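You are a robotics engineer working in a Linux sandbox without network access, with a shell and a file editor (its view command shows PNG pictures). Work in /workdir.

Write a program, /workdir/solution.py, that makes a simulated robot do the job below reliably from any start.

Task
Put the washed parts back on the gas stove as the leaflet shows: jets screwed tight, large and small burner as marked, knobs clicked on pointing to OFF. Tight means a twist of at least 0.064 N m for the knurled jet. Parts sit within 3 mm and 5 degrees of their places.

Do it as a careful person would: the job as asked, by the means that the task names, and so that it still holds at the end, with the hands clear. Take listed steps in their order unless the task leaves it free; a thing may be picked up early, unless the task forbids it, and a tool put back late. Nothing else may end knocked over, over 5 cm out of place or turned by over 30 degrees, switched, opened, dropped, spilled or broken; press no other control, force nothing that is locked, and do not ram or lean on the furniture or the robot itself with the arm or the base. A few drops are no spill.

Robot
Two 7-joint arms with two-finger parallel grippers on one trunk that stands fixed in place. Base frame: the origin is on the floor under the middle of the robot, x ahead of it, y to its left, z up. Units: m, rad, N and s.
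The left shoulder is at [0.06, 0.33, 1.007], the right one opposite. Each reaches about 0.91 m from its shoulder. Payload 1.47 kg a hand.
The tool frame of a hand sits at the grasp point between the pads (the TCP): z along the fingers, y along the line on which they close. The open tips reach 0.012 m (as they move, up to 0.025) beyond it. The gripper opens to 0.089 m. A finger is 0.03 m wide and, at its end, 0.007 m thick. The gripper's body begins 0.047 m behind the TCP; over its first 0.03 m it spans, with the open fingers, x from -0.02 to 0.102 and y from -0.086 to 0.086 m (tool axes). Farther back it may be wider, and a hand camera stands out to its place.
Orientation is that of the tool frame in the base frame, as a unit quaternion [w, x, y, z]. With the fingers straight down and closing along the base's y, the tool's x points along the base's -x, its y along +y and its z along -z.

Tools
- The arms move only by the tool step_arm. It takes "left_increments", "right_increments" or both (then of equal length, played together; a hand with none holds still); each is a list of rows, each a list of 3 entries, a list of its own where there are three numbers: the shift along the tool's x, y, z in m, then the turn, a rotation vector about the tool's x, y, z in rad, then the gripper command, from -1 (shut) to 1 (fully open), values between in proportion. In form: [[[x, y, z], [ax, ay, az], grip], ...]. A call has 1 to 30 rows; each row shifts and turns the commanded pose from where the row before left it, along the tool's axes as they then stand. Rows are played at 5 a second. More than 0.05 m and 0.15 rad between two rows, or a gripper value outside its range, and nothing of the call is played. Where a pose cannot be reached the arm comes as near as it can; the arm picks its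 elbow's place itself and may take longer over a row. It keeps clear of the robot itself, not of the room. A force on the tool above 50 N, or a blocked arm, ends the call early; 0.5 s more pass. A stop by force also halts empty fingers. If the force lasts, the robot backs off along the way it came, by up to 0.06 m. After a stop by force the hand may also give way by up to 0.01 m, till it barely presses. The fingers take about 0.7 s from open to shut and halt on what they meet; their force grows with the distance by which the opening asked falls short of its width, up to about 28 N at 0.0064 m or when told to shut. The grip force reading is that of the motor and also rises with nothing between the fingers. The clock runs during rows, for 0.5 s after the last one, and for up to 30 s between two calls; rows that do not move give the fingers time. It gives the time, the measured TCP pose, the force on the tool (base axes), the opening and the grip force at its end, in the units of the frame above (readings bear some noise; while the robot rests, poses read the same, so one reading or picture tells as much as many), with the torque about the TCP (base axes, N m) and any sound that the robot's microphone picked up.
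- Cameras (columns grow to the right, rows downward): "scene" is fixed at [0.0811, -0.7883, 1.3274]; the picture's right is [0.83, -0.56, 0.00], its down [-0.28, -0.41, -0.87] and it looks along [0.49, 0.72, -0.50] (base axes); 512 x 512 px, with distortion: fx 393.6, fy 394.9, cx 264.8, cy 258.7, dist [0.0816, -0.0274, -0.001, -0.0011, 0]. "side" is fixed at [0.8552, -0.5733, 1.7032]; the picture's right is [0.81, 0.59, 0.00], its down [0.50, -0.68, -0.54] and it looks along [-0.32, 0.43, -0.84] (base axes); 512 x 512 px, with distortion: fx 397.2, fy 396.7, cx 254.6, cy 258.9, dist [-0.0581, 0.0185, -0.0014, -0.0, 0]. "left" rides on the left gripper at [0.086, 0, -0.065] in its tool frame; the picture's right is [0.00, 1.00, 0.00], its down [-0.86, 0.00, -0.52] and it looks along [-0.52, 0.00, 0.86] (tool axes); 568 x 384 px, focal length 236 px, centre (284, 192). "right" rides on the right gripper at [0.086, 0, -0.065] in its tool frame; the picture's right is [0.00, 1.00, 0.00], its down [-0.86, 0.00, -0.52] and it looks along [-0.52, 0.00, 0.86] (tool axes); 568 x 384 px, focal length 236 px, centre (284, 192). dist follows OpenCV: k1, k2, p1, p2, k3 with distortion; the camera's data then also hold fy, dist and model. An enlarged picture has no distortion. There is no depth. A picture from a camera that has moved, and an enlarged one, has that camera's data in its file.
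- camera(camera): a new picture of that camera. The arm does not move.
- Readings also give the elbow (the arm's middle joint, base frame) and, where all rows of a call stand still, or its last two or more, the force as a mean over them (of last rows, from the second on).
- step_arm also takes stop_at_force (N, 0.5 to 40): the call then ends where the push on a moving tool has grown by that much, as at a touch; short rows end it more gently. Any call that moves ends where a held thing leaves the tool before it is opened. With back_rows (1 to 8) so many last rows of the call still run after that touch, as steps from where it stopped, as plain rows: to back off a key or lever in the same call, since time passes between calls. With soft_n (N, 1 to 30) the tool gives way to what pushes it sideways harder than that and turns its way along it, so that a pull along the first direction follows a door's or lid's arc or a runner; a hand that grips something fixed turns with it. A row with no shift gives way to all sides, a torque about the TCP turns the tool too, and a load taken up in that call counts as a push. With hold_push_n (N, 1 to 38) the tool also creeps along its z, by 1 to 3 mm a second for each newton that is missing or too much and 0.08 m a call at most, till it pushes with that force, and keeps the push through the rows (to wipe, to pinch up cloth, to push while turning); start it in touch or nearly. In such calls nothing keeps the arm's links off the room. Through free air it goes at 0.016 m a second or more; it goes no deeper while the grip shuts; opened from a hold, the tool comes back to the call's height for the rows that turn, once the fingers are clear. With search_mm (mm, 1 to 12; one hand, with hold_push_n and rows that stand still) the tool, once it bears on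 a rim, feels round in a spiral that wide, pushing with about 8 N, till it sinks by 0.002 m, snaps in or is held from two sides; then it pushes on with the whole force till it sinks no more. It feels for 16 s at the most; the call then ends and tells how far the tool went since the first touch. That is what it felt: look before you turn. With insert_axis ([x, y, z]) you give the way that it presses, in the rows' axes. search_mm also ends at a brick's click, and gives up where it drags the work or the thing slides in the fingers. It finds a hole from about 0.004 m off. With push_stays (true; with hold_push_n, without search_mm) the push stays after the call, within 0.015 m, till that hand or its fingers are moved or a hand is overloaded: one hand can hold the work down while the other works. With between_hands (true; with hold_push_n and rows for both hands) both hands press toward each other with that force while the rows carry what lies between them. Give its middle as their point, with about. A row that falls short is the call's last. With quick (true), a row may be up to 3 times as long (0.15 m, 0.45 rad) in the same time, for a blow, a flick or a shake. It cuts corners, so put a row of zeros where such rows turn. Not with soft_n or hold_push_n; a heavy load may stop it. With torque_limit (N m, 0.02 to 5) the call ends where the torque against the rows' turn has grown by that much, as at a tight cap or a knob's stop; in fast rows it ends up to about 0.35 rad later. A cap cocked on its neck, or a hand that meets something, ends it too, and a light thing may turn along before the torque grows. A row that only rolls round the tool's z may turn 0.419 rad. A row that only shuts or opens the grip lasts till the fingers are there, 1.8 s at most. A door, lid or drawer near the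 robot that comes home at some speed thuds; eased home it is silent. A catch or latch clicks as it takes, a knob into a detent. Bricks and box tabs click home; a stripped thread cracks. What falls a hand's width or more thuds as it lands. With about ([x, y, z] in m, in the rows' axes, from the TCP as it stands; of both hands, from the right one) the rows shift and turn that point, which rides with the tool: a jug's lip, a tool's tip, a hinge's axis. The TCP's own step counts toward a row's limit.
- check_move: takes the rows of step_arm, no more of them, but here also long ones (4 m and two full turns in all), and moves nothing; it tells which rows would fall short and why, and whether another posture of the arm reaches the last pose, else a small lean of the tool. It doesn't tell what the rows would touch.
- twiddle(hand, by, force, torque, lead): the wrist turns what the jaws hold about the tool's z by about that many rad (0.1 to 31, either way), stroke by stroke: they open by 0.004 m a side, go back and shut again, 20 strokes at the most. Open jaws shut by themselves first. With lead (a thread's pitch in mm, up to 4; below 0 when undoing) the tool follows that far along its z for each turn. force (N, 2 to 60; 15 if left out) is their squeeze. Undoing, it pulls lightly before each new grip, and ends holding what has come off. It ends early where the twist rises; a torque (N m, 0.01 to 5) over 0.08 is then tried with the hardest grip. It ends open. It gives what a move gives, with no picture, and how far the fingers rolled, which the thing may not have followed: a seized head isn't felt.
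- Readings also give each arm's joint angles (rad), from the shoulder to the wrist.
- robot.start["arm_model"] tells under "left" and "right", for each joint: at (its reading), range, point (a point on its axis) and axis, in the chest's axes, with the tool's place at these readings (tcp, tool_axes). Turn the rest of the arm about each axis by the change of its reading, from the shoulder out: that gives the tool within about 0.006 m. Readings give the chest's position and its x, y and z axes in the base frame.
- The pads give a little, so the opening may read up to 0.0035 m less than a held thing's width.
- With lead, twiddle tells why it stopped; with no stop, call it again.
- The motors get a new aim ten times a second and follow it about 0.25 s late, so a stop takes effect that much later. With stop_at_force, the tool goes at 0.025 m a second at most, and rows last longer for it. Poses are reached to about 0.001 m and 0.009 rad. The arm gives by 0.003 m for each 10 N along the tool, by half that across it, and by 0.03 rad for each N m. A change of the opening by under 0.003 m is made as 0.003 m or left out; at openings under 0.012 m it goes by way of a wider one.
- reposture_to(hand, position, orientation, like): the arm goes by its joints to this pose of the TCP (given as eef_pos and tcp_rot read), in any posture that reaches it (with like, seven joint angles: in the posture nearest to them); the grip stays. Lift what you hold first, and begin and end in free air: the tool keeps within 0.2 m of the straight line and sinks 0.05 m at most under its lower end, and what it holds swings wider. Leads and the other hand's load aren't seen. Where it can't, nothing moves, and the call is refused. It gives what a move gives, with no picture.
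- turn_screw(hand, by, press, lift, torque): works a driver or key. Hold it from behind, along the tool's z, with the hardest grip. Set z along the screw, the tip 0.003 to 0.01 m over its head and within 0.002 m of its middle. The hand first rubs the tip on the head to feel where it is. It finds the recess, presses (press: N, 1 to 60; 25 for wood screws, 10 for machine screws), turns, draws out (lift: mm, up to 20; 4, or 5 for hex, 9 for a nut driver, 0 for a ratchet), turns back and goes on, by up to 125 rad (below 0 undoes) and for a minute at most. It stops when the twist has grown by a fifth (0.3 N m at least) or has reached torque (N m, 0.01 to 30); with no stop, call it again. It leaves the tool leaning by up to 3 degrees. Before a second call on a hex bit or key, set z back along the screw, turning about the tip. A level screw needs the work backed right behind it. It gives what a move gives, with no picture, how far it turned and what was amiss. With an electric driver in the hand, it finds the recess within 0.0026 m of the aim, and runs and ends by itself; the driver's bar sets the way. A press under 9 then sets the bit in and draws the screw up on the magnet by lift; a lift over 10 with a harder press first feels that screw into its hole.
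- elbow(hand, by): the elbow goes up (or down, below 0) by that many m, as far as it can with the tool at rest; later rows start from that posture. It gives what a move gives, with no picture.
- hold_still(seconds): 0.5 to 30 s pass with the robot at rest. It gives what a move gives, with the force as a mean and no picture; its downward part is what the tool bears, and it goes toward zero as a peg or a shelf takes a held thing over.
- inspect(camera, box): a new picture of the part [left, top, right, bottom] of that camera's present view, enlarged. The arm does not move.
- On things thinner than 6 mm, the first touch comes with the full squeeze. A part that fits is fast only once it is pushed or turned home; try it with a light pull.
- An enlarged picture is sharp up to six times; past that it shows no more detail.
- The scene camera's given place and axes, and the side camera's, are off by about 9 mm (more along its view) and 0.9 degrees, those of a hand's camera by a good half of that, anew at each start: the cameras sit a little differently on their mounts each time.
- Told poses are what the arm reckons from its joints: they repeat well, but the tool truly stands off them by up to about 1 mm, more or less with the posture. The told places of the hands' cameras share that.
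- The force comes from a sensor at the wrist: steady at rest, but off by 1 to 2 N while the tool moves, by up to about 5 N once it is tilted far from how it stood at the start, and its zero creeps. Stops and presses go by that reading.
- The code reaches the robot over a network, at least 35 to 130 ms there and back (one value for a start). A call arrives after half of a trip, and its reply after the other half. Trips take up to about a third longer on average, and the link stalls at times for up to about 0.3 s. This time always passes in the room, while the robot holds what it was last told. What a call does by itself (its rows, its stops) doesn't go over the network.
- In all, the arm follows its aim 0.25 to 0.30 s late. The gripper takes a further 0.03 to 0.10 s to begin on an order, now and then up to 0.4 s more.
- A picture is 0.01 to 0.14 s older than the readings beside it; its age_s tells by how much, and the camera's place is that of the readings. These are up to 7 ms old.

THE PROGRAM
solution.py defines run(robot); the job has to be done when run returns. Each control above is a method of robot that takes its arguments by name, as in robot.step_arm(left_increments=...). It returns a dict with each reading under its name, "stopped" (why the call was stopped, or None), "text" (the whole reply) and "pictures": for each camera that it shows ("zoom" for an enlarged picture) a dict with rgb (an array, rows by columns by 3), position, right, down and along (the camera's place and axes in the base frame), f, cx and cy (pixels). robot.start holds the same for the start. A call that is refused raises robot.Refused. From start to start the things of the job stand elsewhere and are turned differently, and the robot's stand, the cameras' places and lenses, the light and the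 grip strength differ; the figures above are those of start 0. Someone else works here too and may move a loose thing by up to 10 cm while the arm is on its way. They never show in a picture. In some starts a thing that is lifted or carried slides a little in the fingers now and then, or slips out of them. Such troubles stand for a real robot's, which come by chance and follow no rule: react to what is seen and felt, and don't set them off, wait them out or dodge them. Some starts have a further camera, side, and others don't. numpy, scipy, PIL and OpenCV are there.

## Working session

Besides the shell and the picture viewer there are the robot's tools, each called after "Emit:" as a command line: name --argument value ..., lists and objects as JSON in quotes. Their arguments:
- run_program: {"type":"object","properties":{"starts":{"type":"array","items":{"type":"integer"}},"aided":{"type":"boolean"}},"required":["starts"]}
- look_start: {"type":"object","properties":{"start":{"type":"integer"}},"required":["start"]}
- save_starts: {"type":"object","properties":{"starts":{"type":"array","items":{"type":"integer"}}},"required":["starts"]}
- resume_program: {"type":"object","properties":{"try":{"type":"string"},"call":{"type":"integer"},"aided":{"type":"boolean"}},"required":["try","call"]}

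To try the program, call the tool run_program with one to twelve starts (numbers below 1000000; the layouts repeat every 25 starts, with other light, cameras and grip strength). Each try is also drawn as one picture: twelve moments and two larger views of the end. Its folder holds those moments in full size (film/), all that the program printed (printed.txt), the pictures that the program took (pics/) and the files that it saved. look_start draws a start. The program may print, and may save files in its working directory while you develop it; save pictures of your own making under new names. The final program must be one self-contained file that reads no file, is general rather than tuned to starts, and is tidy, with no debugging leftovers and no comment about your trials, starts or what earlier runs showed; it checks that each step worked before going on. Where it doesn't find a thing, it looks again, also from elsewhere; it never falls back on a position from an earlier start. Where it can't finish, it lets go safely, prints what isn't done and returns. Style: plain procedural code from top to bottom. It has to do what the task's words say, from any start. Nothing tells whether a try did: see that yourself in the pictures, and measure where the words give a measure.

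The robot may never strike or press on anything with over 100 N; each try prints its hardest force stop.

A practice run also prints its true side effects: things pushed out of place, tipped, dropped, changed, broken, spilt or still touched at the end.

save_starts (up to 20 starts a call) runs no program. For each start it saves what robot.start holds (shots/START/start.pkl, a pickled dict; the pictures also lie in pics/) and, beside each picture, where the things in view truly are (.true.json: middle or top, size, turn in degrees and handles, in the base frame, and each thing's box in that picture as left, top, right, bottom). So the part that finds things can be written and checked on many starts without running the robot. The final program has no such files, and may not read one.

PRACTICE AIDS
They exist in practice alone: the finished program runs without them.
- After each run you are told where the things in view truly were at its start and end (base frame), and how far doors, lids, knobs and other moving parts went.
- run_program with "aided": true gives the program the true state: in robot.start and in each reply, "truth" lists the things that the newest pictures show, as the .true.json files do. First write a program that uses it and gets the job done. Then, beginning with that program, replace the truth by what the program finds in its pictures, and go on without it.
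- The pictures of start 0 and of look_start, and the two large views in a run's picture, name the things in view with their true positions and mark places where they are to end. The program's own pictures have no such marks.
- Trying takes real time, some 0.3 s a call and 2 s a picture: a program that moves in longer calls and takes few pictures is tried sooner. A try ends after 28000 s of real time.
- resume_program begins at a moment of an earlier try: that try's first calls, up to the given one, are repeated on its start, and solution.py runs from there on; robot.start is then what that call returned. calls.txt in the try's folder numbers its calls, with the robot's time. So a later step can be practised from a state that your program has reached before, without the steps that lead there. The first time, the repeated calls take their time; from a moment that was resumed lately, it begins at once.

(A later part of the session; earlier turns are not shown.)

```bash
cd /workdir && sed -n 1,420p solution.py
```

```text
"""Put the washed parts back on the two-burner gas stove, in the order of its leaflet."""
import contextlib
import functools
import itertools

import cv2
import numpy as np
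from scipy.optimize import least_squares
from scipy.spatial.transform import Rotation

MM = 0.001
UP = np.array([0.0, 0.0, 1.0])
CELL = 2 * MM  # of the height map
HEADROOM = 0.012  # between the travelling hand or its load and the things under it

# The robot.
FULL_OPENING = 0.0888
HAND_LENGTH = 0.2467  # flange to TCP
MAX_STRETCH = 0.638  # shoulder to wrist; the straight arm measures 0.649
MAX_TWIST = 160  # degrees between the camera's side of the hand and the way out from the shoulder
CAMERA_AT = np.array([0.086, 0.0, -0.065])  # tool frame
CAMERA_LOOKS = np.array([-0.5182, 0.0, 0.8553])
LOOK_DOWN = 31.2  # tilt of the tool at which its camera looks straight down

# Shapes in mm. A part's frame has its origin in the middle of its underside and z up its axis.
# "outline" is the cut (radius, height) of the turned body, "blocks" are (x0, x1, y0, y1, z0, z1).
SHAPES = {
    "post": dict(outline=[(0, 0), (13, 0), (13, 13), (12, 14), (5.1, 14), (4.1, 13), (4.1, 3), (0, 3)]),
    "stem": dict(outline=[(0, 0), (3, 0), (3, 15.2), (2.2, 16), (0, 16)]),
    "jet": dict(outline=[(0, 0), (2.8, 0), (3.5, 0.7), (3.5, 5.5), (6.5, 5.5), (7.2, 6.6), (7.2, 16.4), (6.5, 17.5),
                         (0.7, 17.5), (0.7, 16), (0, 16)]),
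    "dish": dict(outline=[(13.8, 0), (68, 0), (68, 13), (66.2, 13), (63.6, 4), (13.8, 3)]),
    "large base": dict(outline=[(13.7, 0), (18, 0), (18, 19), (29, 25), (29, 30), (23.4, 30), (23.4, 33), (22.4, 34),
                                (21.4, 34), (20.7, 30), (13.7, 30)]),
    "small base": dict(outline=[(13.7, 0), (18, 0), (18, 19), (22, 25), (22, 30), (16.4, 30), (16.4, 33), (15.4, 34),
                                (14.4, 34), (13.7, 30)]),
    "large ring": dict(outline=[(24.8, 0), (28.8, 0), (29, 10.2), (28.2, 11), (24.8, 11), (24.1, 10.2), (24.1, 0.7)]),
    "small ring": dict(outline=[(17.8, 0), (21.8, 0), (22, 10.2), (21.2, 11), (17.8, 11), (17.1, 10.2), (17.1, 0.7)]),
    "large cap": dict(outline=[(0, 0), (22.2, 0), (23.4, 1.2), (23.4, 5.7), (29.4, 5.7), (29.4, 10.4), (28.4, 11.6),
                               (0, 11.7)]),
    "small cap": dict(outline=[(0, 0), (15.2, 0), (16.4, 1.2), (16.4, 5.7), (22.4, 5.7), (22.4, 10.4), (21.4, 11.6),
                               (0, 11.7)]),
    "support": dict(outline=[(69.2, 1), (75.8, 1), (75.8, 8), (69.2, 8)],
                    blocks=[(22, 76, -3.5, 3.5, 56, 64), (69.5, 76, -3.5, 3.5, 8, 64)], copies=4),
    "knob": dict(outline=[(4.2, 0), (18, 0), (18, 6), (16.9, 7.1), (0, 7.1), (0, 6), (3.3, 6), (3.3, 0.9)],
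                 blocks=[(-16.5, 16.5, -4.9, 4.9, 7.1, 20.9), (2.6, 15.2, -1.9, 1.9, 20.9, 21.1)]),
}
# Where a part's colour is judged: radius and height as shares of its own.
SKINS = dict(jet=(0.4, 0.6), dish=(0.6, 0.3), base=(0.88, 0.88), ring=(0.91, 1.0), cap=(0.88, 1.0),
             support=(0.95, 0.12), knob=(0.7, 0.36))

# The stove, in its own frame: the origin lies on its top between the burners, x points to its back.
WORKTOP_GUESS = 0.74  # where the search for the stove begins; the height is then measured
FREE_AIR = WORKTOP_GUESS + 0.26  # from this height on the hand is well above everything
TABLE, MAT = -0.068, -0.058
POSTS = [(0, 0.0917, 0), (0, -0.0917, 0)]
STEMS = [(-0.126, 0.046, 0), (-0.126, -0.046, 0)]
LABELS = [(-0.13, 0.13, 0), (-0.13, -0.13, 0)]
# Flat things round it as (x0, x1, y0, y1, top): mat, jet holder, gas inlet and the stove's body.
SLABS = [(-0.244, 0.106, -0.485, 0.485, MAT), (-0.222, -0.196, -0.042, 0.042, MAT + 0.006),
         (0.08, 0.1, -0.16, -0.11, -0.015), (-0.159, 0.081, -0.19, 0.19, 0.0)]
LEAFLET = (0.12, 0.33)  # it leans back from behind this x, within this y to either side
STOPOVERS = [(-0.125, 0.165), (-0.125, -0.165), (-0.11, 0.12), (-0.11, -0.12), (-0.08, 0.0)]

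# Ways to search the worktop: the camera's places, the levels on which parts are sought, how far round the mat,
# and the angles at which a fallen part may lean on something or lie on its side.
FIRST_SEARCH = dict(rows=(-0.25, -0.1, 0.03), columns=(0.36, 0.12, -0.12, -0.36), height=0.31,
                    levels=[MAT], reach=0.06, leans={})
WIDE_SEARCH = dict(rows=(-0.33, -0.2, -0.07, 0.06), columns=(0.48, 0.24, 0.04, -0.04, -0.24, -0.48), height=0.26,
                   levels=[MAT, 0], reach=0.16,
                   leans=dict(dish=(15, 27, 39), support=(14, 26, 38), base=(40, 66, 81), ring=(42,), cap=(42,)))

STOCK = {"support": 2, "dish": 2, "large base": 1, "small base": 1, "large ring": 1, "small ring": 1, "large cap": 1,
         "small cap": 1, "knob": 2, "jet": 2}

# How each part is held (mm, degrees): the band of heights that the pads should cover, how low a finger may reach
# (within what span of its middle), the tilts of the tool against the part's axis, the width between the pads, where
# they sit (along the tool's x and y) if off the axis, and the turns of the whole grip (about the part's x and z).
GRIPS = dict(
    jet=dict(band=(6, 16), lowest=4.2, tilts=(0, 10, 20, 30, -10, 86, 90, 176, 180, -176), width=15),
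    dish=dict(band=(7, 13), lowest=5.5, tilts=(0,), width=5, off=[(0, 66), (0, -66)]),
    base=dict(band=(25, 30), lowest=10, tilts=(0, 10, 20, 30, 40, -10)),
    ring=dict(band=(2, 10), lowest=1.5, tilts=(0, 10, 17, 24, 30, -10)),
    cap=dict(band=(6, 10.5), lowest=1.5, tilts=(0, 10, 17, 24, 30, -10)),
    support=dict(band=(56, 64), lowest=44, tilts=(0, 10, 20, 30, 40, 50), width=7, off=[(-45, 0)]),
    knob=dict(band=(16, 21.5), lowest=15.5, tilts=(0,), width=10, turns=[(0, 0), (0, 180)]),
)
# Grips that only serve to get a part out of an awkward place, to a stopover on the stove's top.
MAKESHIFT_GRIPS = dict(
    jet=[dict(band=(8, 15), lowest=-20, tilts=(-20, 62, 74, 106, 118, 152, 164, -164), width=15),
         dict(band=(6.25, 11.25), lowest=-20, tilts=(90,), width=17.5, turns=[(90, 0)])],
    knob=[dict(band=(16, 21.5), lowest=15.5, span=4.5, tilts=(12, -12, 24, -24), width=10, turns=[(0, 0), (0, 180)]),
          dict(band=(2, 6), lowest=1.2, tilts=(0, 12), width=36, turns=[(0, yaw) for yaw in range(0, 360, 30)])],
    base=[dict(band=(25, 30), lowest=-20, tilts=(-60, -45, 50, 62, 75))],
)
BASE_FOOT, BASE_RIGHTING = 18 * MM, 20  # a burner base's foot radius, and a lean from which it drops back onto the foot

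# How each part sits on the stove (mm): the piece it goes on or round, the height of its underside over the stove's
# top, and how far above that place it first meets the piece.
SEATS = dict(jet=("post", 11.3, 3), dish=("post", 0, 26), base=("post", 3, 23), ring=("base", 33, 4),
             cap=("ring", 38.3, 6), support=("dish", -1, 52), knob=("stem", 3, 13))
JET_PITCH, JET_TURNS = 1 * MM, 3
TIGHT = 0.075  # N m
NUDGES = [(0, 0), (0, 0), (1.5, 0), (-1.5, 0), (0, 1.5), (0, -1.5)]  # mm, tried in turn if a part jams on its way down
MAX_TRIES = 8  # moves of a part toward one seat
LOOK_BACK = dict(support=0.03, dish=0.05)
# The edge scores from which a fit counts: for a part that is searched for, and for one seen just where it is expected.
SURE = dict(jet=0.33, dish=0.48, base=0.39, ring=0.36, cap=0.42, support=0.41, knob=0.35)
LIKELY = dict(jet=0.25, dish=0.33, base=0.3, ring=0.28, cap=0.25, support=0.38, knob=0.3)


# ---------------------------------------------------------------- geometry

def turn(vector):
    return Rotation.from_rotvec(vector).as_matrix()


def unit(v):
    return v / np.maximum(np.linalg.norm(v, axis=-1, keepdims=True), 1e-12)


def swing(a, b):
    """The shortest rotation that takes direction a to direction b."""
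    axis = np.cross(a, b)
    if np.linalg.norm(axis) < 1e-9:
        return np.eye(3) if a @ b > 0 else turn(np.pi * unit(np.cross(a, [0.6, 0.8, 0.1])))
    return turn(unit(axis) * np.arctan2(np.linalg.norm(axis), a @ b))


def lean(rot):
    """Angle in degrees between a part's axis and the vertical."""
    return np.degrees(np.arccos(np.clip(rot[2, 2], -1, 1)))


def tip_reach(opening):
    """How far the finger tips reach beyond the TCP at this opening."""
    return np.sqrt(0.055 ** 2 - (opening / 2 - 0.009) ** 2) - 0.030


def lattice(low, high, step):
    """Points that fill a box, its faces included."""
    ticks = [np.linspace(a, b, int(np.ceil(abs(b - a) / step - 1e-6)) + 1) for a, b in zip(low, high)]
    return np.stack(np.meshgrid(*ticks), axis=-1).reshape(-1, 3)


def make_model(shape):
    """Edge points with their tangents, and a look-up table of the solid, for one shape."""
    outline = np.array(shape["outline"], float) * MM
    radius, height = outline.max(axis=0)
    points, tangents, blocks, cloud = [], [], [], []
    for first, second in zip(outline, np.roll(outline, 1, axis=0)):
        for r, h in np.linspace(first, second, int(np.linalg.norm(first - second) / (3 * MM)) + 1, endpoint=False):
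            a = np.linspace(0, 2 * np.pi, int(r / (0.5 * MM)) + 12, endpoint=False)
            cloud.append(np.c_[r * np.cos(a), r * np.sin(a), np.full(len(a), h)])
    for r, h in outline[outline[:, 0] > 0]:
        a = np.linspace(0, 2 * np.pi, int(np.clip(90 * np.sqrt(r / radius), 16, 90)), endpoint=False)
        points.append(np.c_[r * np.cos(a), r * np.sin(a), np.full(len(a), h)])
        tangents.append(np.c_[-np.sin(a), np.cos(a), np.zeros(len(a))])
    copies = shape.get("copies", 1)
    for block in np.array(shape.get("blocks", []), float).reshape(-1, 3, 2) * MM:
        height = max(height, block[2, 1])
        for k in range(copies):
            spin = turn(UP * 2 * np.pi * k / copies)
            low, high = np.sort(spin @ block, axis=1).T
            blocks.append((low, high))
            cloud.append(lattice(low, high, 3 * MM))
            for axis in range(3):
                count = int((high - low)[axis] / (radius / 12))
                for corner in range(4 * (count > 1)):
                    edge = np.tile(low, (count, 1))
                    edge[:, axis] += (high - low)[axis] * (np.arange(count) + 0.5) / count
                    for other, upper in (((axis + 1) % 3, corner & 1), ((axis + 2) % 3, corner & 2)):
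                        if upper:
                            edge[:, other] = high[other]
                    points.append(edge)
                    tangents.append(np.tile(np.eye(3)[axis], (count, 1)))
    solid = np.zeros((int(height / 1e-4) + 6, int(radius / 1e-4) + 6), np.uint8)
    cv2.fillPoly(solid, [np.round(outline / 1e-4).astype(np.int32) + [0, 1]], 1)
    walls = [(a, b) for a, b in zip(outline, outline[1:]) if b[1] - a[1] > 3 * MM and abs(a[0] - b[0]) < MM]
    return dict(points=np.vstack(points), tangents=np.vstack(tangents), blocks=blocks, walls=walls,
                cloud=np.vstack(cloud), solid=cv2.erode(solid, np.ones((5, 5))) > 0, radius=radius, height=height)


MODELS = {kind: make_model(shape) for kind, shape in SHAPES.items()}


def middle(part):
    return part["pos"] + part["rot"][:, 2] * MODELS[part["kind"]]["height"] / 2


def toppled(part):
    return part["kind"].endswith("base") and lean(part["rot"]) > 55


def blocked(points, eye, low, high):
    """Which of the lines from the points to the eye pass through the box."""
    ray = eye - points + 1e-12
    a, b = (low - points) / ray, (high - points) / ray
    return np.maximum(np.minimum(a, b).max(axis=1), 0) < np.minimum(np.maximum(a, b).min(axis=1), 1)


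def behind_stove(stove, points, eye):
    """Which of the points the stove's body hides from the eye."""
    x0, x1, y0, y1, top = SLABS[-1]
    points, eye = (points - stove["pos"]) @ stove["rot"], (eye - stove["pos"]) @ stove["rot"]
    return blocked(points, eye, np.array([x0, y0, MAT]), np.array([x1, y1, top - 4 * MM]))


def visible_edges(part, view):
    """The part's edge points and tangents (base frame) that neither the part, the stove nor the fingers hide."""
    model = MODELS[part["kind"]]
    eye = (view["eye"] - part["pos"]) @ part["rot"]
    points, tangents = [model["points"]], [model["tangents"]]
    bearing, distance = np.arctan2(eye[1], eye[0]), np.hypot(eye[0], eye[1])
    for (r, h0), (_, h1) in model["walls"]:
        if distance > r + 0.15 * abs(eye[2]):
            h = np.linspace(h0, h1, 2 + int(10 * (h1 - h0) / model["radius"] * distance / np.linalg.norm(eye)))[1:-1]
            for a in bearing + np.arccos(r / distance) * np.array([-1, 1]):
                points.append(np.c_[np.full(len(h), r * np.cos(a)), np.full(len(h), r * np.sin(a)), h])
                tangents.append(np.tile(UP, (len(h), 1)))
    points, tangents = np.vstack(points), np.vstack(tangents)
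    depth = min(2 * model["radius"] + model["height"], 1.2 * model["height"] / max(abs(unit(eye)[2]), 0.05))
    ray = points[:, None] + unit(eye - points)[:, None] * (depth * np.linspace(0.1, 1, 36) ** 2)[:, None]
    rows, cols = model["solid"].shape
    seen = ~model["solid"][np.clip(ray[..., 2] / 1e-4 + 1, 0, rows - 1).astype(int),
                           np.minimum(np.hypot(ray[..., 0], ray[..., 1]) / 1e-4, cols - 1).astype(int)].any(axis=1)
    points, tangents = points[seen], tangents[seen]
    for low, high in model["blocks"]:
        seen = ~blocked(points, eye, low + 1e-4, high - 1e-4)
        points, tangents = points[seen], tangents[seen]
    points, tangents = part["pos"] + points @ part["rot"].T, tangents @ part["rot"].T
    tcp, rot = view["tool"]
    local, eye = (points - tcp) @ rot, (view["eye"] - tcp) @ rot
    half, tip = view["opening"] / 2, tip_reach(view["opening"])
    seen = ~behind_stove(view["stove"], points, view["eye"]) if view["stove"] else np.ones(len(points), bool)
    for side in (-1, 1):
        for outer, end in ((0.008, tip), (0.016, tip - 0.007), (0.045, tip - 0.04)):
            y0, y1 = sorted((side * half, side * (half + outer)))
            seen &= ~blocked(local, eye, np.array([-0.016, y0, -0.08]), np.array([0.016, y1, end]))
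    return evened(view, points[seen], tangents[seen]) if toppled(part) else (points[seen], tangents[seen])


def evened(view, points, tangents):
    """Edge points thinned out where many run the same way, so that no straight line passes for a part's rims."""
    along = project(view, points + 1e-4 * tangents) - project(view, points)
    ways = np.rint(np.arctan2(along[:, 0], -along[:, 1]) * 6 / np.pi) % 6
    groups = [np.flatnonzero(ways == way) for way in range(6)]
    keep = np.concatenate([group[::1 + len(group) // 30] for group in groups])
    return points[keep], tangents[keep]


# ---------------------------------------------------------------- pictures

def mounted(picture, mount):
    """The camera's true place and axes, given how it sits off its told mount (shift, turn)."""
    axes = Rotation.from_matrix(np.array([picture["right"], picture["down"], picture["along"]])).as_matrix()
    return np.asarray(picture["position"]) + mount[:3] @ axes, turn(mount[3:]) @ axes


def project(view, points):
    d = (points - view["eye"]) @ view["axes"].T
    return d[..., :2] / np.maximum(d[..., 2:], 1e-3) * view["f"] + view["centre"]


def on_level(view, pixels, z):
    """Where the sight lines through the pixels meet the level z."""
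    d = (np.asarray(pixels, float) - view["centre"]) / view["f"]
    ray = d @ view["axes"][:2] + view["axes"][2]
    return view["eye"] + ray * (z - view["eye"][2]) / np.minimum(ray[..., 2:], -1e-3)


def colours(view, points):
    """The picture's colours at the points; nan for those outside it."""
    pixels = project(view, points).reshape(len(points), -1, 2).astype(np.float32)
    found = cv2.remap(view["smooth"], pixels, None, cv2.INTER_LINEAR, borderValue=[np.nan] * 3)
    return found.reshape(points.shape)


def make_view(picture, hand):
    """A picture by the hand's camera with its edge points, found to a fraction of a pixel."""
    smooth = cv2.GaussianBlur(picture["rgb"].astype(np.float32), (0, 0), 0.9)
    gx, gy = cv2.Sobel(smooth, cv2.CV_32F, 1, 0) / 8, cv2.Sobel(smooth, cv2.CV_32F, 0, 1) / 8
    a, b = (gx * gx - gy * gy).sum(axis=2), 2 * (gx * gy).sum(axis=2)
    a, b = cv2.GaussianBlur(a, (0, 0), 0.6), cv2.GaussianBlur(b, (0, 0), 0.6)
    size, angle = np.sqrt(np.hypot(a, b)), np.arctan2(b, a) / 2
    normal = np.dstack([np.cos(angle), np.sin(angle)])
    grid = np.dstack(np.meshgrid(*(np.arange(n, dtype=np.float32) for n in size.shape[::-1])))
    ahead, behind = (cv2.remap(size, grid + s * normal, None, cv2.INTER_LINEAR) for s in (1, -1))
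    noise = max(float(np.median(size)), 0.5)
    ridge = (size >= ahead) & (size > behind) & (size > 2 * noise)
    ridge[:2] = ridge[-2:] = ridge[:, :2] = ridge[:, -2:] = False
    size, ahead, behind, normal = size[ridge], ahead[ridge], behind[ridge], normal[ridge]
    spots = grid[ridge] + normal * (0.5 * (behind - ahead) / (ahead + behind - 2 * size))[:, None]
    index = np.zeros(ridge.shape, np.float32)
    index[ridge] = 1 + np.arange(len(spots))
    index = np.where(ridge, index, cv2.dilate(index, np.ones((2, 2)))).astype(int)
    eye, axes = mounted(picture, hand["mount"])
    return dict(picture=picture, smooth=smooth, eye=eye + hand["bias"], axes=axes, f=picture["f"],
                centre=np.array([picture["cx"], picture["cy"]]) - 0.5, index=index,
                tool=(hand["at"], hand["axes"]), opening=hand["opening"], stove=hand["stove"],
                spots=np.vstack([[0, 0], spots]), normals=np.vstack([[1, 0], normal]),
                weights=np.r_[0, 1 - (2 * noise / size) ** 1.2])


def match_edges(view, points, tangents, spread):
    """For each model edge point: how far along its normal the picture's edges lie, and how sure that is."""
    pixels = project(view, points)
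    rows, cols = view["index"].shape
    inside = (pixels > 3).all(axis=1) & (pixels < [cols - 4, rows - 4]).all(axis=1)
    points, tangents, pixels = points[inside], tangents[inside], pixels[inside]
    along = unit(project(view, points + 1e-4 * tangents) - pixels)
    normal = np.c_[-along[:, 1], along[:, 0]]
    local = (points - view["eye"]) @ view["axes"].T
    scale = view["f"] / local[:, 2]
    sigma = max(spread * view["f"] / np.linalg.norm(local.sum(axis=0) / max(len(local), 1) + 1e-3), 0.8)
    steps = np.arange(-np.ceil(2.3 * sigma), np.ceil(2.3 * sigma) + 1)
    probe = np.rint(pixels[:, None] + normal[:, None] * steps[:, None]).astype(int)
    hit = view["index"][np.clip(probe[..., 1], 0, rows - 1), np.clip(probe[..., 0], 0, cols - 1)]
    i, j = np.nonzero(hit)
    hit = hit[i, j]
    gap = ((view["spots"][hit] - pixels[i]) * normal[i]).sum(axis=1)
    agree = (view["normals"][hit] * normal[i]).sum(axis=1) ** 2
    weight = view["weights"][hit] * agree ** 12 * np.exp(-0.5 * (gap / sigma) ** 2)
    total = np.bincount(i, weight, len(points))
    best = np.zeros(len(points))
    np.maximum.at(best, i, weight)
    offset = np.bincount(i, weight * gap, len(points)) / (total + 1e-9)
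    slope = np.c_[normal, -(normal * local[:, :2]).sum(axis=1) / local[:, 2]] @ view["axes"]
    return points, slope, offset / scale, best, scale / sigma


def edge_score(part, views):
    """Share (0 to 1) of the part's visible edges that the pictures show where they should be."""
    found = [match_edges(view, *visible_edges(part, view), 0.2 * MM)[3] for view in views]
    found = np.concatenate(found)
    return found.sum() / max(len(found), 40)


def settle(part, views, spread, slack, frame=np.eye(3)):
    """Slide a part's model onto the edges in the pictures, from about `spread` away.

    slack holds how far it may well be off along and about the frame's x, y and z."""
    part = dict(part)
    both = np.kron(np.eye(2), frame)
    firmness = both / np.maximum(np.array(slack, float), 1e-6) ** 2 @ both.T
    moved = np.zeros(6)
    while True:
        edges = [visible_edges(part, view) for view in views]
        for _ in range(3):
            centre = middle(part)
            lhs, rhs = firmness, -firmness @ moved
            for view, (points, tangents) in zip(views, edges):
                points, slope, offset, sure, sharpness = match_edges(view, points, tangents, spread)
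                jacobian = np.c_[slope, np.cross(points - centre, slope)]
                weighted = jacobian * (0.3 * sure * sharpness ** 2)[:, None]
                lhs, rhs = lhs + weighted.T @ jacobian, rhs + weighted.T @ offset
            step = 1.3 * np.linalg.solve(lhs + 0.3 * firmness, rhs)
            moved += step
            spin = turn(step[3:])
            part.update(pos=centre + step[:3] + spin @ (part["pos"] - centre), rot=spin @ part["rot"])
            edges = [(centre + step[:3] + (p - centre) @ spin.T, t @ spin.T) for p, t in edges]
        if spread < 0.16 * MM:
            part["score"] = edge_score(part, views)
            return part
        spread *= 0.55


def fit(guesses, views, spread, slack, frame=np.eye(3)):
    """The best fit from several guesses, polished by small shakes out of near misses."""
    best = max((settle(guess, views, spread, slack, frame) for guess in guesses), key=lambda p: p["score"])
    axes = views[-1]["axes"]
    for shift in np.vstack([axes[:2], -axes[:2], 3 * axes[2], -3 * axes[2]]) * 0.8 * MM:
        shift = frame @ (shift @ frame * (np.array(slack[:3]) > 0.5 * MM))
        other = settle(dict(best, pos=best["pos"] + shift), views, 0.4 * MM, slack, frame)
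        if other["score"] > best["score"]:
            best = other
    return best


def edge_maps(view, cell):
    """Coarse maps of where the picture has edges, one map for each of twelve directions."""
    store = view.setdefault("maps", {})
    if cell not in store:
        rows, cols = view["index"].shape
        maps = np.zeros((12, rows // cell + 1, cols // cell + 1), np.float32)
        u, v = np.clip((view["spots"] + 0.5) // cell, 0, None).astype(int).T
        angle = np.arctan2(view["normals"][:, 1], view["normals"][:, 0])
        for k in range(12):
            np.maximum.at(maps[k], (v, u), view["weights"] * np.cos(angle - k * np.pi / 12) ** 24)
            maps[k] = 0.75 * cv2.dilate(maps[k], np.ones((3, 3))) + 0.25 * cv2.dilate(maps[k], np.ones((2, 2)))
        store[cell] = maps
    return store[cell]


def sightings(guess, view, radius, count=1, level=True):
    """The best places, within the radius, to which the guess can be shifted to fit the picture's edges.

    With level it keeps its height; without, it keeps its distance from the camera."""
    centre = middle(guess)
    depth = (centre - view["eye"]) @ view["axes"][2]
    points, tangents = visible_edges(guess, view)
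    if len(points) < 20 or depth < 0.03:
        return []
    points, tangents = points[::1 + len(points) // 220], tangents[::1 + len(points) // 220]
    cell = max(1, int(round(0.7 * MM * view["f"] / depth)))
    maps = edge_maps(view, cell)
    pixels = project(view, points)
    along = project(view, points + 1e-4 * tangents) - pixels
    bins = np.rint(np.arctan2(along[:, 0], -along[:, 1]) * 12 / np.pi).astype(int) % 12
    home = project(view, centre)
    offsets = np.rint((pixels - home) / cell).astype(int)
    span = radius * view["f"] / depth
    u0, v0 = np.maximum((home - span) // cell, 0).astype(int)
    u1, v1 = np.minimum((home + span) // cell + 1, maps.shape[:0:-1]).astype(int)
    pad = np.abs(offsets).max()
    if u1 <= u0 or v1 <= v0 or pad > 600:
        return []
    maps = np.pad(maps, ((0, 0), (pad, pad), (pad, pad)))
    votes = np.zeros((v1 - v0, u1 - u0), np.float32)
    for k, (du, dv) in zip(bins, offsets + pad):
```

```bash
cd /workdir && sed -n 420,1000p solution.py
```

```text
    for k, (du, dv) in zip(bins, offsets + pad):
        votes += maps[k, v0 + dv:v1 + dv, u0 + du:u1 + du]
    votes = cv2.GaussianBlur(votes, (0, 0), 0.7) / len(bins)
    found = []
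    for _ in range(count):
        _, score, _, (u, v) = cv2.minMaxLoc(votes)
        cv2.circle(votes, (u, v), 5, 0, -1)
        pixel = (np.array([u + u0, v + v0]) + 0.5) * cell - 0.5
        if level:
            shift = on_level(view, pixel, centre[2]) - centre
        else:
            shift = (pixel - home) / view["f"] * depth @ view["axes"][:2]
        found.append(dict(guess, pos=guess["pos"] + shift, score=score))
    return found


# ---------------------------------------------------------------- arm motion

class Trouble(Exception):
    """A step did not work out."""


def tool_rot(heading, tilt):
    """Fingers down with the camera's side toward the heading, then the tips swung that way by the tilt (degrees)."""
    return turn(UP * np.radians(heading)) @ np.diag([1.0, -1.0, -1.0]) @ turn([0, np.radians(tilt), 0])


def heading_of(rot):
    return np.degrees(np.arctan2(rot[0, 1], -rot[1, 1]))


def tilt_of(rot):
    return np.degrees(np.arctan2(rot[2, 0], -rot[2, 2]))


def wrapped(angle):
    return (angle + 180) % 360 - 180


def outward(hand, point):
    """The heading from the hand's shoulder to a point."""
    return np.degrees(np.arctan2(point[1] - hand["shoulder"][1], point[0] - hand["shoulder"][0]))


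def dot(a, b):
    return (a * b).sum(axis=-1, keepdims=True)


def posture(hand, pos, rot):
    """For tool poses: the distance from shoulder to wrist, and the wrist's swivel, bend and twist in degrees."""
    z = rot[..., 2]
    flange = pos - HAND_LENGTH * z - hand["shoulder"]
    forearm = flange
    stretch = np.linalg.norm(flange - 0.076 * unit(flange - dot(flange, z) * z), axis=-1)
    for _ in range(3):
        ahead = unit(forearm - dot(forearm, z) * z)
        wrist = flange - 0.076 * ahead
        span = np.linalg.norm(wrist, axis=-1, keepdims=True)
        dip = np.arccos(np.clip((0.0347 + span ** 2) / (0.7024 * span), -1, 1)) + 0.2225
        dip -= np.arcsin(wrist[..., 2:] / span)
        out = unit(wrist * [1, 1, 0])
        forearm, under = out * np.cos(dip) - UP * np.sin(dip), -out * np.sin(dip) - UP * np.cos(dip)
    swivel = np.arctan2(dot(z, np.cross(UP, out)), dot(z, under))
    bend = np.arccos(np.clip(dot(z, forearm), -1, 1))
    twist = np.arctan2(dot(ahead, rot[..., 1]), dot(ahead, rot[..., 0]))
    return (stretch, *np.degrees([swivel, bend, twist])[..., 0])


def strain(hand, pos, rot, slack=0):
    """How awkward tool poses are for the arm: about 0 when easy, infinite past its limits plus slack (mm, degrees)."""
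    stretch, swivel, bend, twist = posture(hand, pos, rot)
    cost = (np.maximum(stretch - 0.6, 0) / 0.06) ** 2 + (np.maximum(35 - bend, 0) / 20) ** 2
    cost += (twist / 150) ** 2 + (swivel / 130) ** 2
    flange = pos - HAND_LENGTH * rot[..., 2]
    across_trunk = np.minimum(0.13 - flange[..., 0], -hand["side"] * flange[..., 1])
    excess = [(0.24 - stretch) / MM, (stretch - MAX_STRETCH) / MM, across_trunk / MM,
              15 - bend, abs(swivel) - 125, abs(twist) - MAX_TWIST]
    return np.where(np.max(excess, axis=0) < slack, cost, np.inf)


def within_reach(hand, pos, rot):
    """The position, drawn in toward the shoulder if the arm would fall short of it."""
    inward = unit((hand["shoulder"] - pos) * [1, 1, 0])
    for _ in range(10):
        excess = posture(hand, pos, rot)[0] - MAX_STRETCH - 3 * MM
        if excess < 0.1 * MM:
            break
        pos = pos + excess * inward
    return pos


def read(hand, reply):
    """Take over the readings of a reply."""
    name = hand["name"]
    w, x, y, z = reply[name + "_tcp_rot"]
    hand.update(at=reply[name + "_eef_pos"] + hand["bias"], axes=Rotation.from_quat([x, y, z, w]).as_matrix(),
                opening=reply[name + "_width"], force=np.array(reply[name + "_wrist_force"], float),
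                torque=np.array(reply[name + "_wrist_torque"], float), joints=reply[name + "_joint angles"],
                reply=reply)


def resync(hand, share=1.0):
    """Draw the pose that the hand is believed to be told toward the one that it reads."""
    error = Rotation.from_matrix(hand["axes"] @ hand["rot"].T).as_rotvec()
    hand["pos"] = hand["pos"] + share * (hand["at"] - hand["pos"])
    hand["rot"] = turn(share * error) @ hand["rot"]


def grip_for(opening):
    return float(np.clip(2 * opening / FULL_OPENING - 1, -1, 1))


def play(hand, poses, **options):
    """Take the hand through closely spaced poses. Returns False if it was stopped or fell short."""
    steps = []
    for (pos0, rot0), (pos, rot) in zip([(hand["pos"], hand["rot"])] + poses, poses):
        spin = Rotation.from_matrix(rot @ rot0.T).as_rotvec()
        count = int(max(np.linalg.norm(pos - pos0) / 0.045, np.linalg.norm(spin) / 0.149)) + 1
        steps += [(pos - (pos - pos0) * t, turn(-spin * t) @ rot) for t in np.arange(count)[::-1] / count]
    for first in range(0, len(steps), 30):
        rows, start = [], hand["pos"]
        for pos, rot in steps[first:first + 30]:
            rows.append([(hand["rot"].T @ (pos - hand["pos"])).tolist(),
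                         Rotation.from_matrix(hand["rot"].T @ rot).as_rotvec().tolist(), hand["grip"]])
            hand["pos"], hand["rot"] = pos, rot
        reply = hand["robot"].step_arm(**{hand["name"] + "_increments": rows}, **options)
        read(hand, reply)
        if reply["stopped"] or "out of reach" in reply["text"]:
            way = unit(hand["pos"] - start)
            on_line = start + way * ((hand["at"] - start) @ way)
            told = hand["rot"]
            resync(hand)
            if "stop_at_force" in options and np.linalg.norm(on_line - hand["at"]) < 3 * MM:
                hand["pos"], hand["rot"] = on_line, told
            return False
    return True


def line(hand, pos, rot=None, step=0.035, start=None):
    """Poses along a straight line, as far as the arm reaches; the wrist turns the way that keeps clear of its stop."""
    pos0, rot0 = start or (hand["pos"], hand["rot"])
    rot = rot0 if rot is None else rot
    twist0 = wrapped(heading_of(rot0) - outward(hand, pos0))
    if np.allclose(rot0, hand["rot"]):
        twist0 += 360 * np.round((hand["side"] * np.degrees(hand["joints"][6]) - twist0) / 360)
    sweep = outward(hand, pos) + wrapped(heading_of(rot) - outward(hand, pos)) - outward(hand, pos0) - twist0
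    spin = UP * np.radians(0 if rot is rot0 else sweep)
    rest = Rotation.from_matrix((turn(spin) @ rot0).T @ rot).as_rotvec()
    count = int(max(np.linalg.norm(pos - pos0) / step, (np.linalg.norm(spin) + np.linalg.norm(rest)) / 0.145)) + 1
    poses = [(pos0 + (pos - pos0) * t, turn(spin * t) @ rot0 @ turn(rest * t)) for t in np.arange(1, count + 1) / count]
    return [(within_reach(hand, *pose), pose[1]) for pose in poses]


def ways_to(hand, pos, rot):
    """Lists of poses that lead to a pose: the straight way, then ways with the tool more and more upright meanwhile."""
    start = (hand["pos"], hand["rot"])
    yield [start] + line(hand, pos, rot, 0.03)
    for most in (35, 20, 0):
        first, last = ((p, tool_rot(heading_of(r), min(tilt_of(r), most))) for p, r in (start, (pos, rot)))
        yield [start] + line(hand, *first) + line(hand, *last, 0.03, first) + line(hand, pos, rot, 0.03, last)


def least_bend(hand, poses):
    """How near to straight the wrist comes at these poses; passing through straight would flip it over."""
    return posture(hand, *map(np.array, zip(*poses)))[2].min()


def stop_reason(hand):
    return (hand["reply"]["stopped"] or "out of reach").split(";")[0].split(": ")[-1]


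def follow(hand, *legs, free=True):
    """Move along lists of poses, with a pause after each, and come to rest; free tells that nothing holds the hand."""
    poses = [pose for leg in legs for pose in leg + leg[-1:]]
    if not play(hand, poses + poses[-1:] * 2):
        raise Trouble("the %s arm did not get there (%s)" % (hand["name"], stop_reason(hand)))
    if free and np.linalg.norm(hand["at"] - hand["pos"]) > 1.5 * MM:
        resync(hand, 0.5)


def move(hand, pos, rot=None, step=0.035):
    follow(hand, line(hand, pos, rot, step))


def rise(hand, z):
    """Go straight up to that height, if the hand is lower."""
    if hand["pos"][2] < z:
        move(hand, np.r_[hand["pos"][:2], z], step=0.02)


def feel(hand, pos, force, step):
    """Go straight up or down to a position until something pushes back. Returns whether it got there."""
    plumb = (np.r_[pos[:2], hand["pos"][2]], hand["rot"])
    return play(hand, line(hand, pos, step=step, start=plumb), stop_at_force=force)


def elbow_out(hand):
    """How far the elbow stands to the side of the upright plane through shoulder and wrist."""
    out = unit((hand["at"] - 0.25 * hand["axes"][:, 2] - hand["shoulder"]) * [1, 1, 0])
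    return np.cross(UP, out) @ (hand["reply"][hand["name"] + "_elbow"] - hand["shoulder"])


def unwind(hand, limit):
    """Put the elbow back on top, as posture() assumes, if the upper arm has turned past the limit."""
    robot, side = hand["robot"], hand["side"]
    if hand["holds"]:
        if abs(elbow_out(hand)) > 0.1:
            read(hand, robot.elbow(hand=hand["name"], by=0.2))
    elif abs(hand["joints"][2]) > limit or hand["joints"][5] < 0:
        if hand["pos"][2] < FREE_AIR:
            play(hand, line(hand, np.r_[hand["pos"][:2], FREE_AIR], step=0.02))
        if hand["pos"][2] > FREE_AIR - 0.08:
            pos, rot = hand["pos"], hand["rot"]
            _, swivel, bend, twist = posture(hand, pos, rot)
            heading = outward(hand, pos - 0.25 * rot[:, 2])
            like = np.radians([-side * heading, 15, 0, 110, -side * swivel, bend, side * twist])
            quaternion = np.roll(Rotation.from_matrix(rot).as_quat(), 1)
            with contextlib.suppress(robot.Refused):
                read(hand, robot.reposture_to(hand=hand["name"], position=(pos - hand["bias"]).tolist(),
                                              orientation=quaternion.tolist(), like=like.tolist()))
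                resync(hand)


def fly(hand, pos, rot):
    """Make a long move through free air."""
    unwind(hand, 0.3)
    move(hand, pos, rot)


def set_jaws(hand, opening):
    """Open the jaws that wide, or with 0 shut them on what lies between."""
    hand["grip"] = grip_for(opening)
    play(hand, [(hand["pos"], hand["rot"])] * 2)


def photograph(hand, point, radius):
    """An enlarged view of what lies within the radius of a point, through the hand's camera."""
    rot = hand["axes"]
    told = dict(position=hand["at"] + rot @ CAMERA_AT, right=rot[:, 1], along=rot @ CAMERA_LOOKS,
                down=np.cross(rot @ CAMERA_LOOKS, rot[:, 1]))
    eye, axes = mounted(told, hand["mount"])
    local = axes @ (point - eye)
    rows, cols = hand["lens"]["rgb"].shape[:2]
    scale = hand["lens"]["f"] / max(local[2], 0.03)
    half = np.clip(radius * scale * np.linalg.norm(local) / max(local[2], 0.03), rows / 12, rows / 2)
    half = np.array([half * cols / rows, half])
    centre = np.clip(local[:2] * scale + [hand["lens"]["cx"], hand["lens"]["cy"]], half, [cols, rows] - half)
    box = np.clip(np.rint(np.r_[centre - half, centre + half]), 0, [cols, rows, cols, rows])
    picture = hand["robot"].inspect(camera=hand["name"], box=[int(n) for n in box])["pictures"]["zoom"]
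    return make_view(picture, hand)


def aimed(point, rot, distance):
    """The TCP position at which the hand's camera looks at the point from that distance."""
    return point - rot @ (CAMERA_AT + CAMERA_LOOKS * distance)


def make_hand(robot, name):
    start = robot.start
    shoulder = np.array(start["chest position"]) + start["arm_model"][name]["point"][1]
    hand = dict(robot=robot, name=name, side=1 if name == "left" else -1, shoulder=shoulder, grip=1.0,
                mount=np.zeros(6), bias=np.zeros(3), centre=0.0, lens=start["pictures"][name], stove=None, holds=None)
    read(hand, start)
    hand.update(pos=hand["at"], rot=hand["axes"])
    return hand


# ---------------------------------------------------------------- recognising parts

def family(kind):
    return kind.split()[-1]


def placed(part, points):
    """Points given in the part's frame, in the base frame."""
    return part["pos"] + np.asarray(points) @ part["rot"].T


def apart(a, b):
    """Horizontal distance between two points."""
    return np.linalg.norm((a - b)[:2])


def lowest(part):
    return placed(part, MODELS[part["kind"]]["points"])[:, 2].min()


def resting(kind, spot, rot):
    """A part turned that way with its middle over the spot and its lowest point on the spot's level."""
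    part = dict(kind=kind, pos=np.zeros(3), rot=rot)
    return dict(part, pos=spot - np.r_[middle(part)[:2], lowest(part)])


def circle(part, radius, height):
    """Points round the part's axis; radius and height are shares of the part's own."""
    model, a = MODELS[part["kind"]], np.linspace(0, 2 * np.pi, 24, endpoint=False)
    return placed(part, np.c_[np.cos(a), np.sin(a), np.ones(24)]
                  * [radius * model["radius"], radius * model["radius"], height * model["height"]])


def yellowness(rgb):
    return rgb @ [-0.55, 1.0, -0.45] / (rgb.mean(axis=-1) + 10)


def merit(part, view):
    """The fit's edge score, cut down where the colours are not those of such a part."""
    name = family(part["kind"])
    skin = colours(view, circle(part, *SKINS[name]))
    skin = skin[~np.isnan(skin[:, 0])]
    if len(skin) < 12:
        return 0.0
    brass = np.percentile(yellowness(skin), 65) - np.percentile(yellowness(view["smooth"][::8, ::8]), [25, 50])
    fits = brass[0] > 0.04 if name in ("jet", "ring") else brass[1] < 0.05
    if name == "cap":
        inner, outer = (colours(view, circle(part, radius, 1.0)) + 10 for radius in (0.35, 0.8))
        fits = fits and np.median(np.abs(np.log(np.nan_to_num(inner / outer, nan=1.0)))) < 0.25
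    return part["score"] * (1.0 if fits else 0.3)


def with_pointer(knob, view):
    """The knob with its frame turned so that the white mark lies on its x; its score is cut down if it shows none."""
    def contrast(guess):
        x, y = np.meshgrid(np.linspace(6, 13, 8), [-3.6, 0, 3.6])
        top = placed(guess, np.dstack([x, y, 0 * x + 21]) * MM)
        left, mark, right = np.nan_to_num(colours(view, top)).mean(axis=(1, 2))
        return mark - (left + right) / 2

    knob = max(knob, dict(knob, rot=knob["rot"] @ turn(UP * np.pi)), key=contrast)
    return knob if contrast(knob) > 45 else dict(knob, score=0.3 * knob["score"])


def attitudes(kind, fine, leans=()):
    """Rotations in which a part may lie: few for a first search, more for a fine one, and some with these leans."""
    def rotation(*angles):
        return Rotation.from_euler("ZXZ", angles, degrees=True).as_matrix()

    if kind == "jet":
        return [np.eye(3), rotation(0, 180, 0)] + [rotation(way, 90, 0) for way in range(90, 450, 20 if fine else 45)]
    yaws = dict(support=range(0, 90, 6 if fine else 15), knob=range(0, 180, 15 if fine else 45)).get(kind, [0])
    slopes = [5] if MODELS[kind]["radius"] > 0.05 else [13, 25] if fine else [20]
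    tilts = [(0, 0)] + list(itertools.product(range(0, 360, 90), slopes))
    fallen = itertools.product(range(0, 360, 10 if kind != "support" else 15 if fine else 30), leans, yaws)
    return [rotation(way, slope, yaw - way) for way, slope in tilts for yaw in yaws] + [rotation(*a) for a in fallen]


def likely_spots(kind, view, spot, rots, count=4):
    """Where, round a spot and on its level, a wide view seems to show such a part in one of these rotations."""
    if kind == "jet":
        brass = yellowness(view["smooth"])
        _, _, stats, centres = cv2.connectedComponentsWithStats((brass > np.median(brass) + 0.06).astype(np.uint8))
        sizes = stats[:, 2:4].max(axis=1) * (view["eye"][2] - spot[2]) / view["f"]
        return [np.r_[on_level(view, centre, spot[2] + 0.008)[:2], spot[2]]
                for centre, size in zip(centres, sizes) if 0.008 < size < 0.03]
    spots = []
    found = [part for rot in rots for part in sightings(resting(kind, spot, rot), view, 0.3, count)]
    for part in sorted(found, key=lambda p: -merit(p, view)):
        if merit(part, view) > 0.21 and all(apart(middle(part), s) > MODELS[kind]["radius"] for s in spots):
            spots.append(np.r_[middle(part)[:2], spot[2]])
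    return spots[:count]


def identify(kind, view, spot, radius, rots):
    """The best fit of such a part to a close view, near the spot and one of the rotations; its score tells how good."""
    guesses = [part for rot in rots for part in sightings(resting(kind, spot, rot), view, radius)]
    guesses = sorted(guesses, key=lambda p: -merit(p, view))[:6]
    if not guesses:
        return dict(resting(kind, spot, np.eye(3)), score=0.0)
    if MODELS[kind]["radius"] > 0.05:
        guesses += [settle(guess, [view], 3.5 * MM, [10 * MM] * 3 + [0.2] * 3) for guess in guesses]
    part = fit(guesses, [view], MM, [3 * MM, 3 * MM, 6 * MM, 0.15, 0.15, 0.15])
    part["score"] = merit(part, view)
    return with_pointer(part, view) if kind == "knob" else part


def refit(part, views, radius, slack):
    """A part whose pose is roughly known, fitted anew."""
    guesses = [part] + sightings(part, views[-1], radius, 2, level=slack[2] == 0)
    return fit(guesses, views, 0.8 * MM, slack)


# ---------------------------------------------------------------- finding the stove and the parts

def fixture(scene, kind, place):
    stove = scene["stove"]
    return dict(kind=kind, pos=placed(stove, place), rot=stove["rot"])


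def in_stove_frame(scene, points):
    return (points - scene["stove"]["pos"]) @ scene["stove"]["rot"]


def set_stove(scene, left, right, place):
    """Set the stove's frame from where a left and a right fixture stand; place is the left one's in that frame."""
    across = unit((left - right) * [1, 1, 0])
    rot = np.c_[np.cross(across, UP), across, UP]
    scene["stove"] = dict(pos=(left + right) / 2 - rot[:, 0] * place[0], rot=rot)


def overview(hand, eye):
    """Picture the worktop under a place, from straight above if the arm allows, clear of the fingers."""
    spot = eye + [0.07, 0, -0.35]
    sight = (spot - eye) @ tool_rot(0, LOOK_DOWN) + CAMERA_AT
    rots = [tool_rot(0, tilt) for tilt in (LOOK_DOWN, 20, 10, 0, 40)]
    rot = next((rot for rot in rots if strain(hand, spot - rot @ sight, rot) < np.inf), rots[0])
    fly(hand, spot - rot @ sight, rot)
    return photograph(hand, spot, 0.14)


def find_stove(scene, hand):
    """Find the stove by its two burner posts and the knob stems in front of them."""
    for x, y, z in ((0.6, -0.05, 0), (0.6, 0.1, 0), (0.5, -0.2, 0), (0.7, -0.1, 0), (0.6, -0.05, 0.08)):
        view = overview(hand, np.array([x, y, WORKTOP_GUESS + 0.38 + z]))
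        for lift in (0, 0.02, -0.02, 0.04, -0.04):
            guess = resting("post", np.array([x + 0.07, y, WORKTOP_GUESS - TABLE + lift]), np.eye(3))
            posts = [settle(post, [view], MM, [3 * MM] * 2 + [0] * 4) for post in sightings(guess, view, 0.3, 8)]
            for left, right in itertools.permutations(sorted(posts, key=lambda p: -p["score"])[:4], 2):
                if np.linalg.norm(left["pos"] - right["pos"] - np.subtract(*POSTS)) > 0.06:
                    continue
                if abs(apart(left["pos"], right["pos"]) - 2 * POSTS[0][1]) > 0.006:
                    continue
                set_stove(scene, left["pos"], right["pos"], POSTS[0])
                stems = [fixture(scene, "stem", place) for place in STEMS]
                stems = [refit(stem, [photograph(hand, middle(stem), 0.03)], 0.012, [4 * MM] * 3 + [0] * 3)
                         for stem in stems]
                if min(part["score"] for part in [left, right] + stems) > 0.3:
                    return
    raise Trouble("the stove was not found")


def calibrate(scene, hand):
    """Find how the hand's camera sits on its mount by viewing the stems from all round. Returns where they stand."""
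    take_turn(scene, hand)
    stems = [fixture(scene, "stem", place) for place in STEMS]
    spots = np.array([middle(stem) for stem in stems])
    target = spots.mean(axis=0)
    seen = []

    def misfit(x):
        errors = [x[:3] / 0.02, x[3:6] / 0.04, (x[6:] - spots.ravel()) / 0.1]
        for view, k, pixel in seen:
            eye, axes = mounted(view["picture"], x[:6])
            point = x[6 + 3 * k:9 + 3 * k]
            error = project(dict(view, eye=eye, axes=axes), point) - pixel
            errors.append(error / view["f"] * np.linalg.norm(point - eye) / MM)
        return np.concatenate(errors)

    solution = np.r_[np.zeros(6), spots.ravel()]
    stations = [(0, 31, 0.3), (0, 0, 0.2), (-85, 0, 0.15), (-60, 35, 0.2), (60, 35, 0.2), (85, 0, 0.15), (0, 0, 0.14)]
    for count, (twist, tilt, distance) in enumerate(stations * 2, 1):
        rot = tool_rot(outward(hand, target) + twist, tilt)
        fly(hand, aimed(target, rot, distance), rot)
        for k, stem in enumerate(stems):
            guess = dict(stem, pos=stem["pos"] + solution[6 + 3 * k:9 + 3 * k] - spots[k])
            view = photograph(hand, middle(guess), 0.025)
            found = refit(guess, [view], 0.02, [4 * MM] * 3 + [0] * 3)
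            if found["score"] > 0.35:
                seen.append((view, k, project(view, middle(found))))
        solution = least_squares(misfit, solution, x_scale=MM, loss="soft_l1", f_scale=0.3).x
        hand["mount"] = solution[:6]
        errors = np.abs(misfit(solution)[12:]).reshape(-1, 2).max(axis=1)
        if count >= len(stations) and (errors < 0.6).sum() >= 11:
            return solution[6:].reshape(2, 3) - UP * MODELS["stem"]["height"] / 2
    raise Trouble("the %s camera could not be calibrated" % hand["name"])


def align(scene):
    """Calibrate both hands, and bring what they tell into one frame in which the stove is then set."""
    hands = scene["hands"][::-1]
    seen = [calibrate(scene, hand) for hand in hands]
    set_stove(scene, *np.mean(seen, axis=0), STEMS[0])
    for hand, stems in zip(hands, seen):
        bias = (np.mean(seen, axis=0) - stems).mean(axis=0)
        hand.update(bias=bias, at=hand["at"] + bias, pos=hand["pos"] + bias, stove=scene["stove"])


def label_mark(scene, hand, place):
    """Higher for LARGE than for SMALL: the one begins with letters that are empty on top, the other ends in them."""
    view = photograph(hand, placed(scene["stove"], place), 0.035)
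    x, y = np.meshgrid(np.arange(15, -15, -0.25), np.arange(35, -35, -0.25), indexing="ij")
    grey = np.nan_to_num(colours(view, placed(scene["stove"], place + np.dstack([x, y, 0 * x]) * MM)).mean(axis=2))
    ink = cv2.morphologyEx(grey, cv2.MORPH_BLACKHAT, np.ones((15, 15)))
    ink = np.maximum(ink - 0.35 * np.percentile(ink, 99), 0)
    rows, cols = (np.searchsorted(np.cumsum(ink.sum(axis=k)), ink.sum() * np.array([0.01, 0.99])) for k in (1, 0))
    top = ink[rows[0]:(rows[0] + rows[1]) // 2, cols[0]:cols[1]].sum(axis=0)
    return (top[-len(top) // 3:].sum() - top[:len(top) // 3].sum()) / (top.sum() + 1e-6)


def read_labels(scene, hand):
    """The burner sizes, left and right, as the labels in front of them tell."""
    rot = tool_rot(0, LOOK_DOWN)
    for offset in ((0, 0, 0.25), (-0.05, 0, 0.21), (-0.03, 0.06, 0.3)):
        fly(hand, placed(scene["stove"], np.mean(LABELS, axis=0) + offset) - rot @ CAMERA_AT, rot)
        left, right = (label_mark(scene, hand, place) for place in LABELS)
        if abs(left - right) > 0.1:
            return ["large", "small"] if left > right else ["small", "large"]
    raise Trouble("the burners' labels could not be read")


def park(hand):
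    """Take the hand out of the way, high up on its own side."""
    unwind(hand, 0.3)
    rise(hand, FREE_AIR)
    move(hand, np.array([0.42, 0.45 * hand["side"], FREE_AIR + 0.06]), tool_rot(0, 0))


def take_turn(scene, hand):
    """Make room for this hand to work."""
    if scene["busy"] is not hand:
        park(scene["busy"])
        scene["busy"] = hand


def overlapping(a, b):
    """Whether two sightings lie too close together to be different parts."""
    sizes = [MODELS[part["kind"]]["radius"] for part in (a, b)]
    if min(sizes) < 0.04 < max(sizes):
        return False
    return apart(middle(a), middle(b)) < 0.6 * sum(sizes)


def floor_at(scene, point):
    """The height of the stove's top, the mat or the table at a point."""
    x, y, _ = in_stove_frame(scene, point)
    tops = [top for x0, x1, y0, y1, top in SLABS if x0 < x < x1 and y0 < y < y1]
    return scene["stove"]["pos"][2] + max(tops + [TABLE])


def grounded(scene, part, view):
    """The part, slid up along the line of sight if it seems to lie deeper than the worktop."""
    floor = min(floor_at(scene, point) for point in circle(part, 1.0, 0.5))
    sight = view["eye"] - middle(part)
    return dict(part, pos=part["pos"] + sight / sight[2] * max(floor - lowest(part), 0))


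def missing(scene, kind):
    return STOCK[kind] - sum(part["kind"] == kind for part in scene["parts"])


def look_over(scene, hand, eye, search):
    """Picture the worktop from one place and add the missing parts that show on or near the mat."""
    view = overview(hand, eye)
    fixtures = [fixture(scene, "post", place) for place in POSTS] + [fixture(scene, "stem", place) for place in STEMS]
    (x0, x1, y0, y1, _), reach = SLABS[0], search["reach"]
    for kind, level in itertools.product(STOCK, scene["stove"]["pos"][2] + np.array(search["levels"])):
        if not missing(scene, kind):
            continue
        leans = search["leans"].get(family(kind), ())
        for spot in likely_spots(kind, view, np.r_[eye[:2] + [0.07, 0], level], attitudes(kind, False, leans)):
            spot = on_level(view, project(view, spot), floor_at(scene, spot))
            x, y, _ = in_stove_frame(scene, spot)
            guess = resting(kind, spot, np.eye(3))
            if not (x0 - reach < x < x1 + 0.07 and y0 - reach < y < y1 + reach) or abs(spot[2] - level) > 0.02:
                continue
            if not missing(scene, kind) or any(overlapping(guess, other) for other in scene["parts"] + fixtures):
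                continue
            close = photograph(hand, middle(guess), MODELS[kind]["radius"] + 0.018)
            part = identify(kind, close, spot, 0.018, attitudes(kind, True, leans))
            if part["score"] > SURE[family(kind)]:
                scene["parts"].append(dict(grounded(scene, part, close), seated=False))


def survey(scene, kinds, search, near=None):
    """Look the worktop over till all parts of these kinds are known; near is a place to begin at."""
    side = scene["busy"]["side"]
    places = [(x, y * side, search["height"])
              for k, y in enumerate(search["columns"]) for x in search["rows"][::(-1) ** k]]
    if near is not None:
        places.sort(key=lambda place: apart(placed(scene["stove"], place) + [0.07, 0, 0], near) > 0.16)
    for place in places:
        if any(missing(scene, kind) for kind in kinds):
            hand, eye = scene["hands"][int(place[1] < 0)], placed(scene["stove"], place)
            take_turn(scene, hand)
            rise(hand, eye[2] - 0.12)
            look_over(scene, hand, eye, search)


# ---------------------------------------------------------------- planning grasps

def height_map(scene, margin, without=()):
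    """The height of all known things on a grid over the worktop, each widened by the margin."""
    stove = scene["stove"]
```

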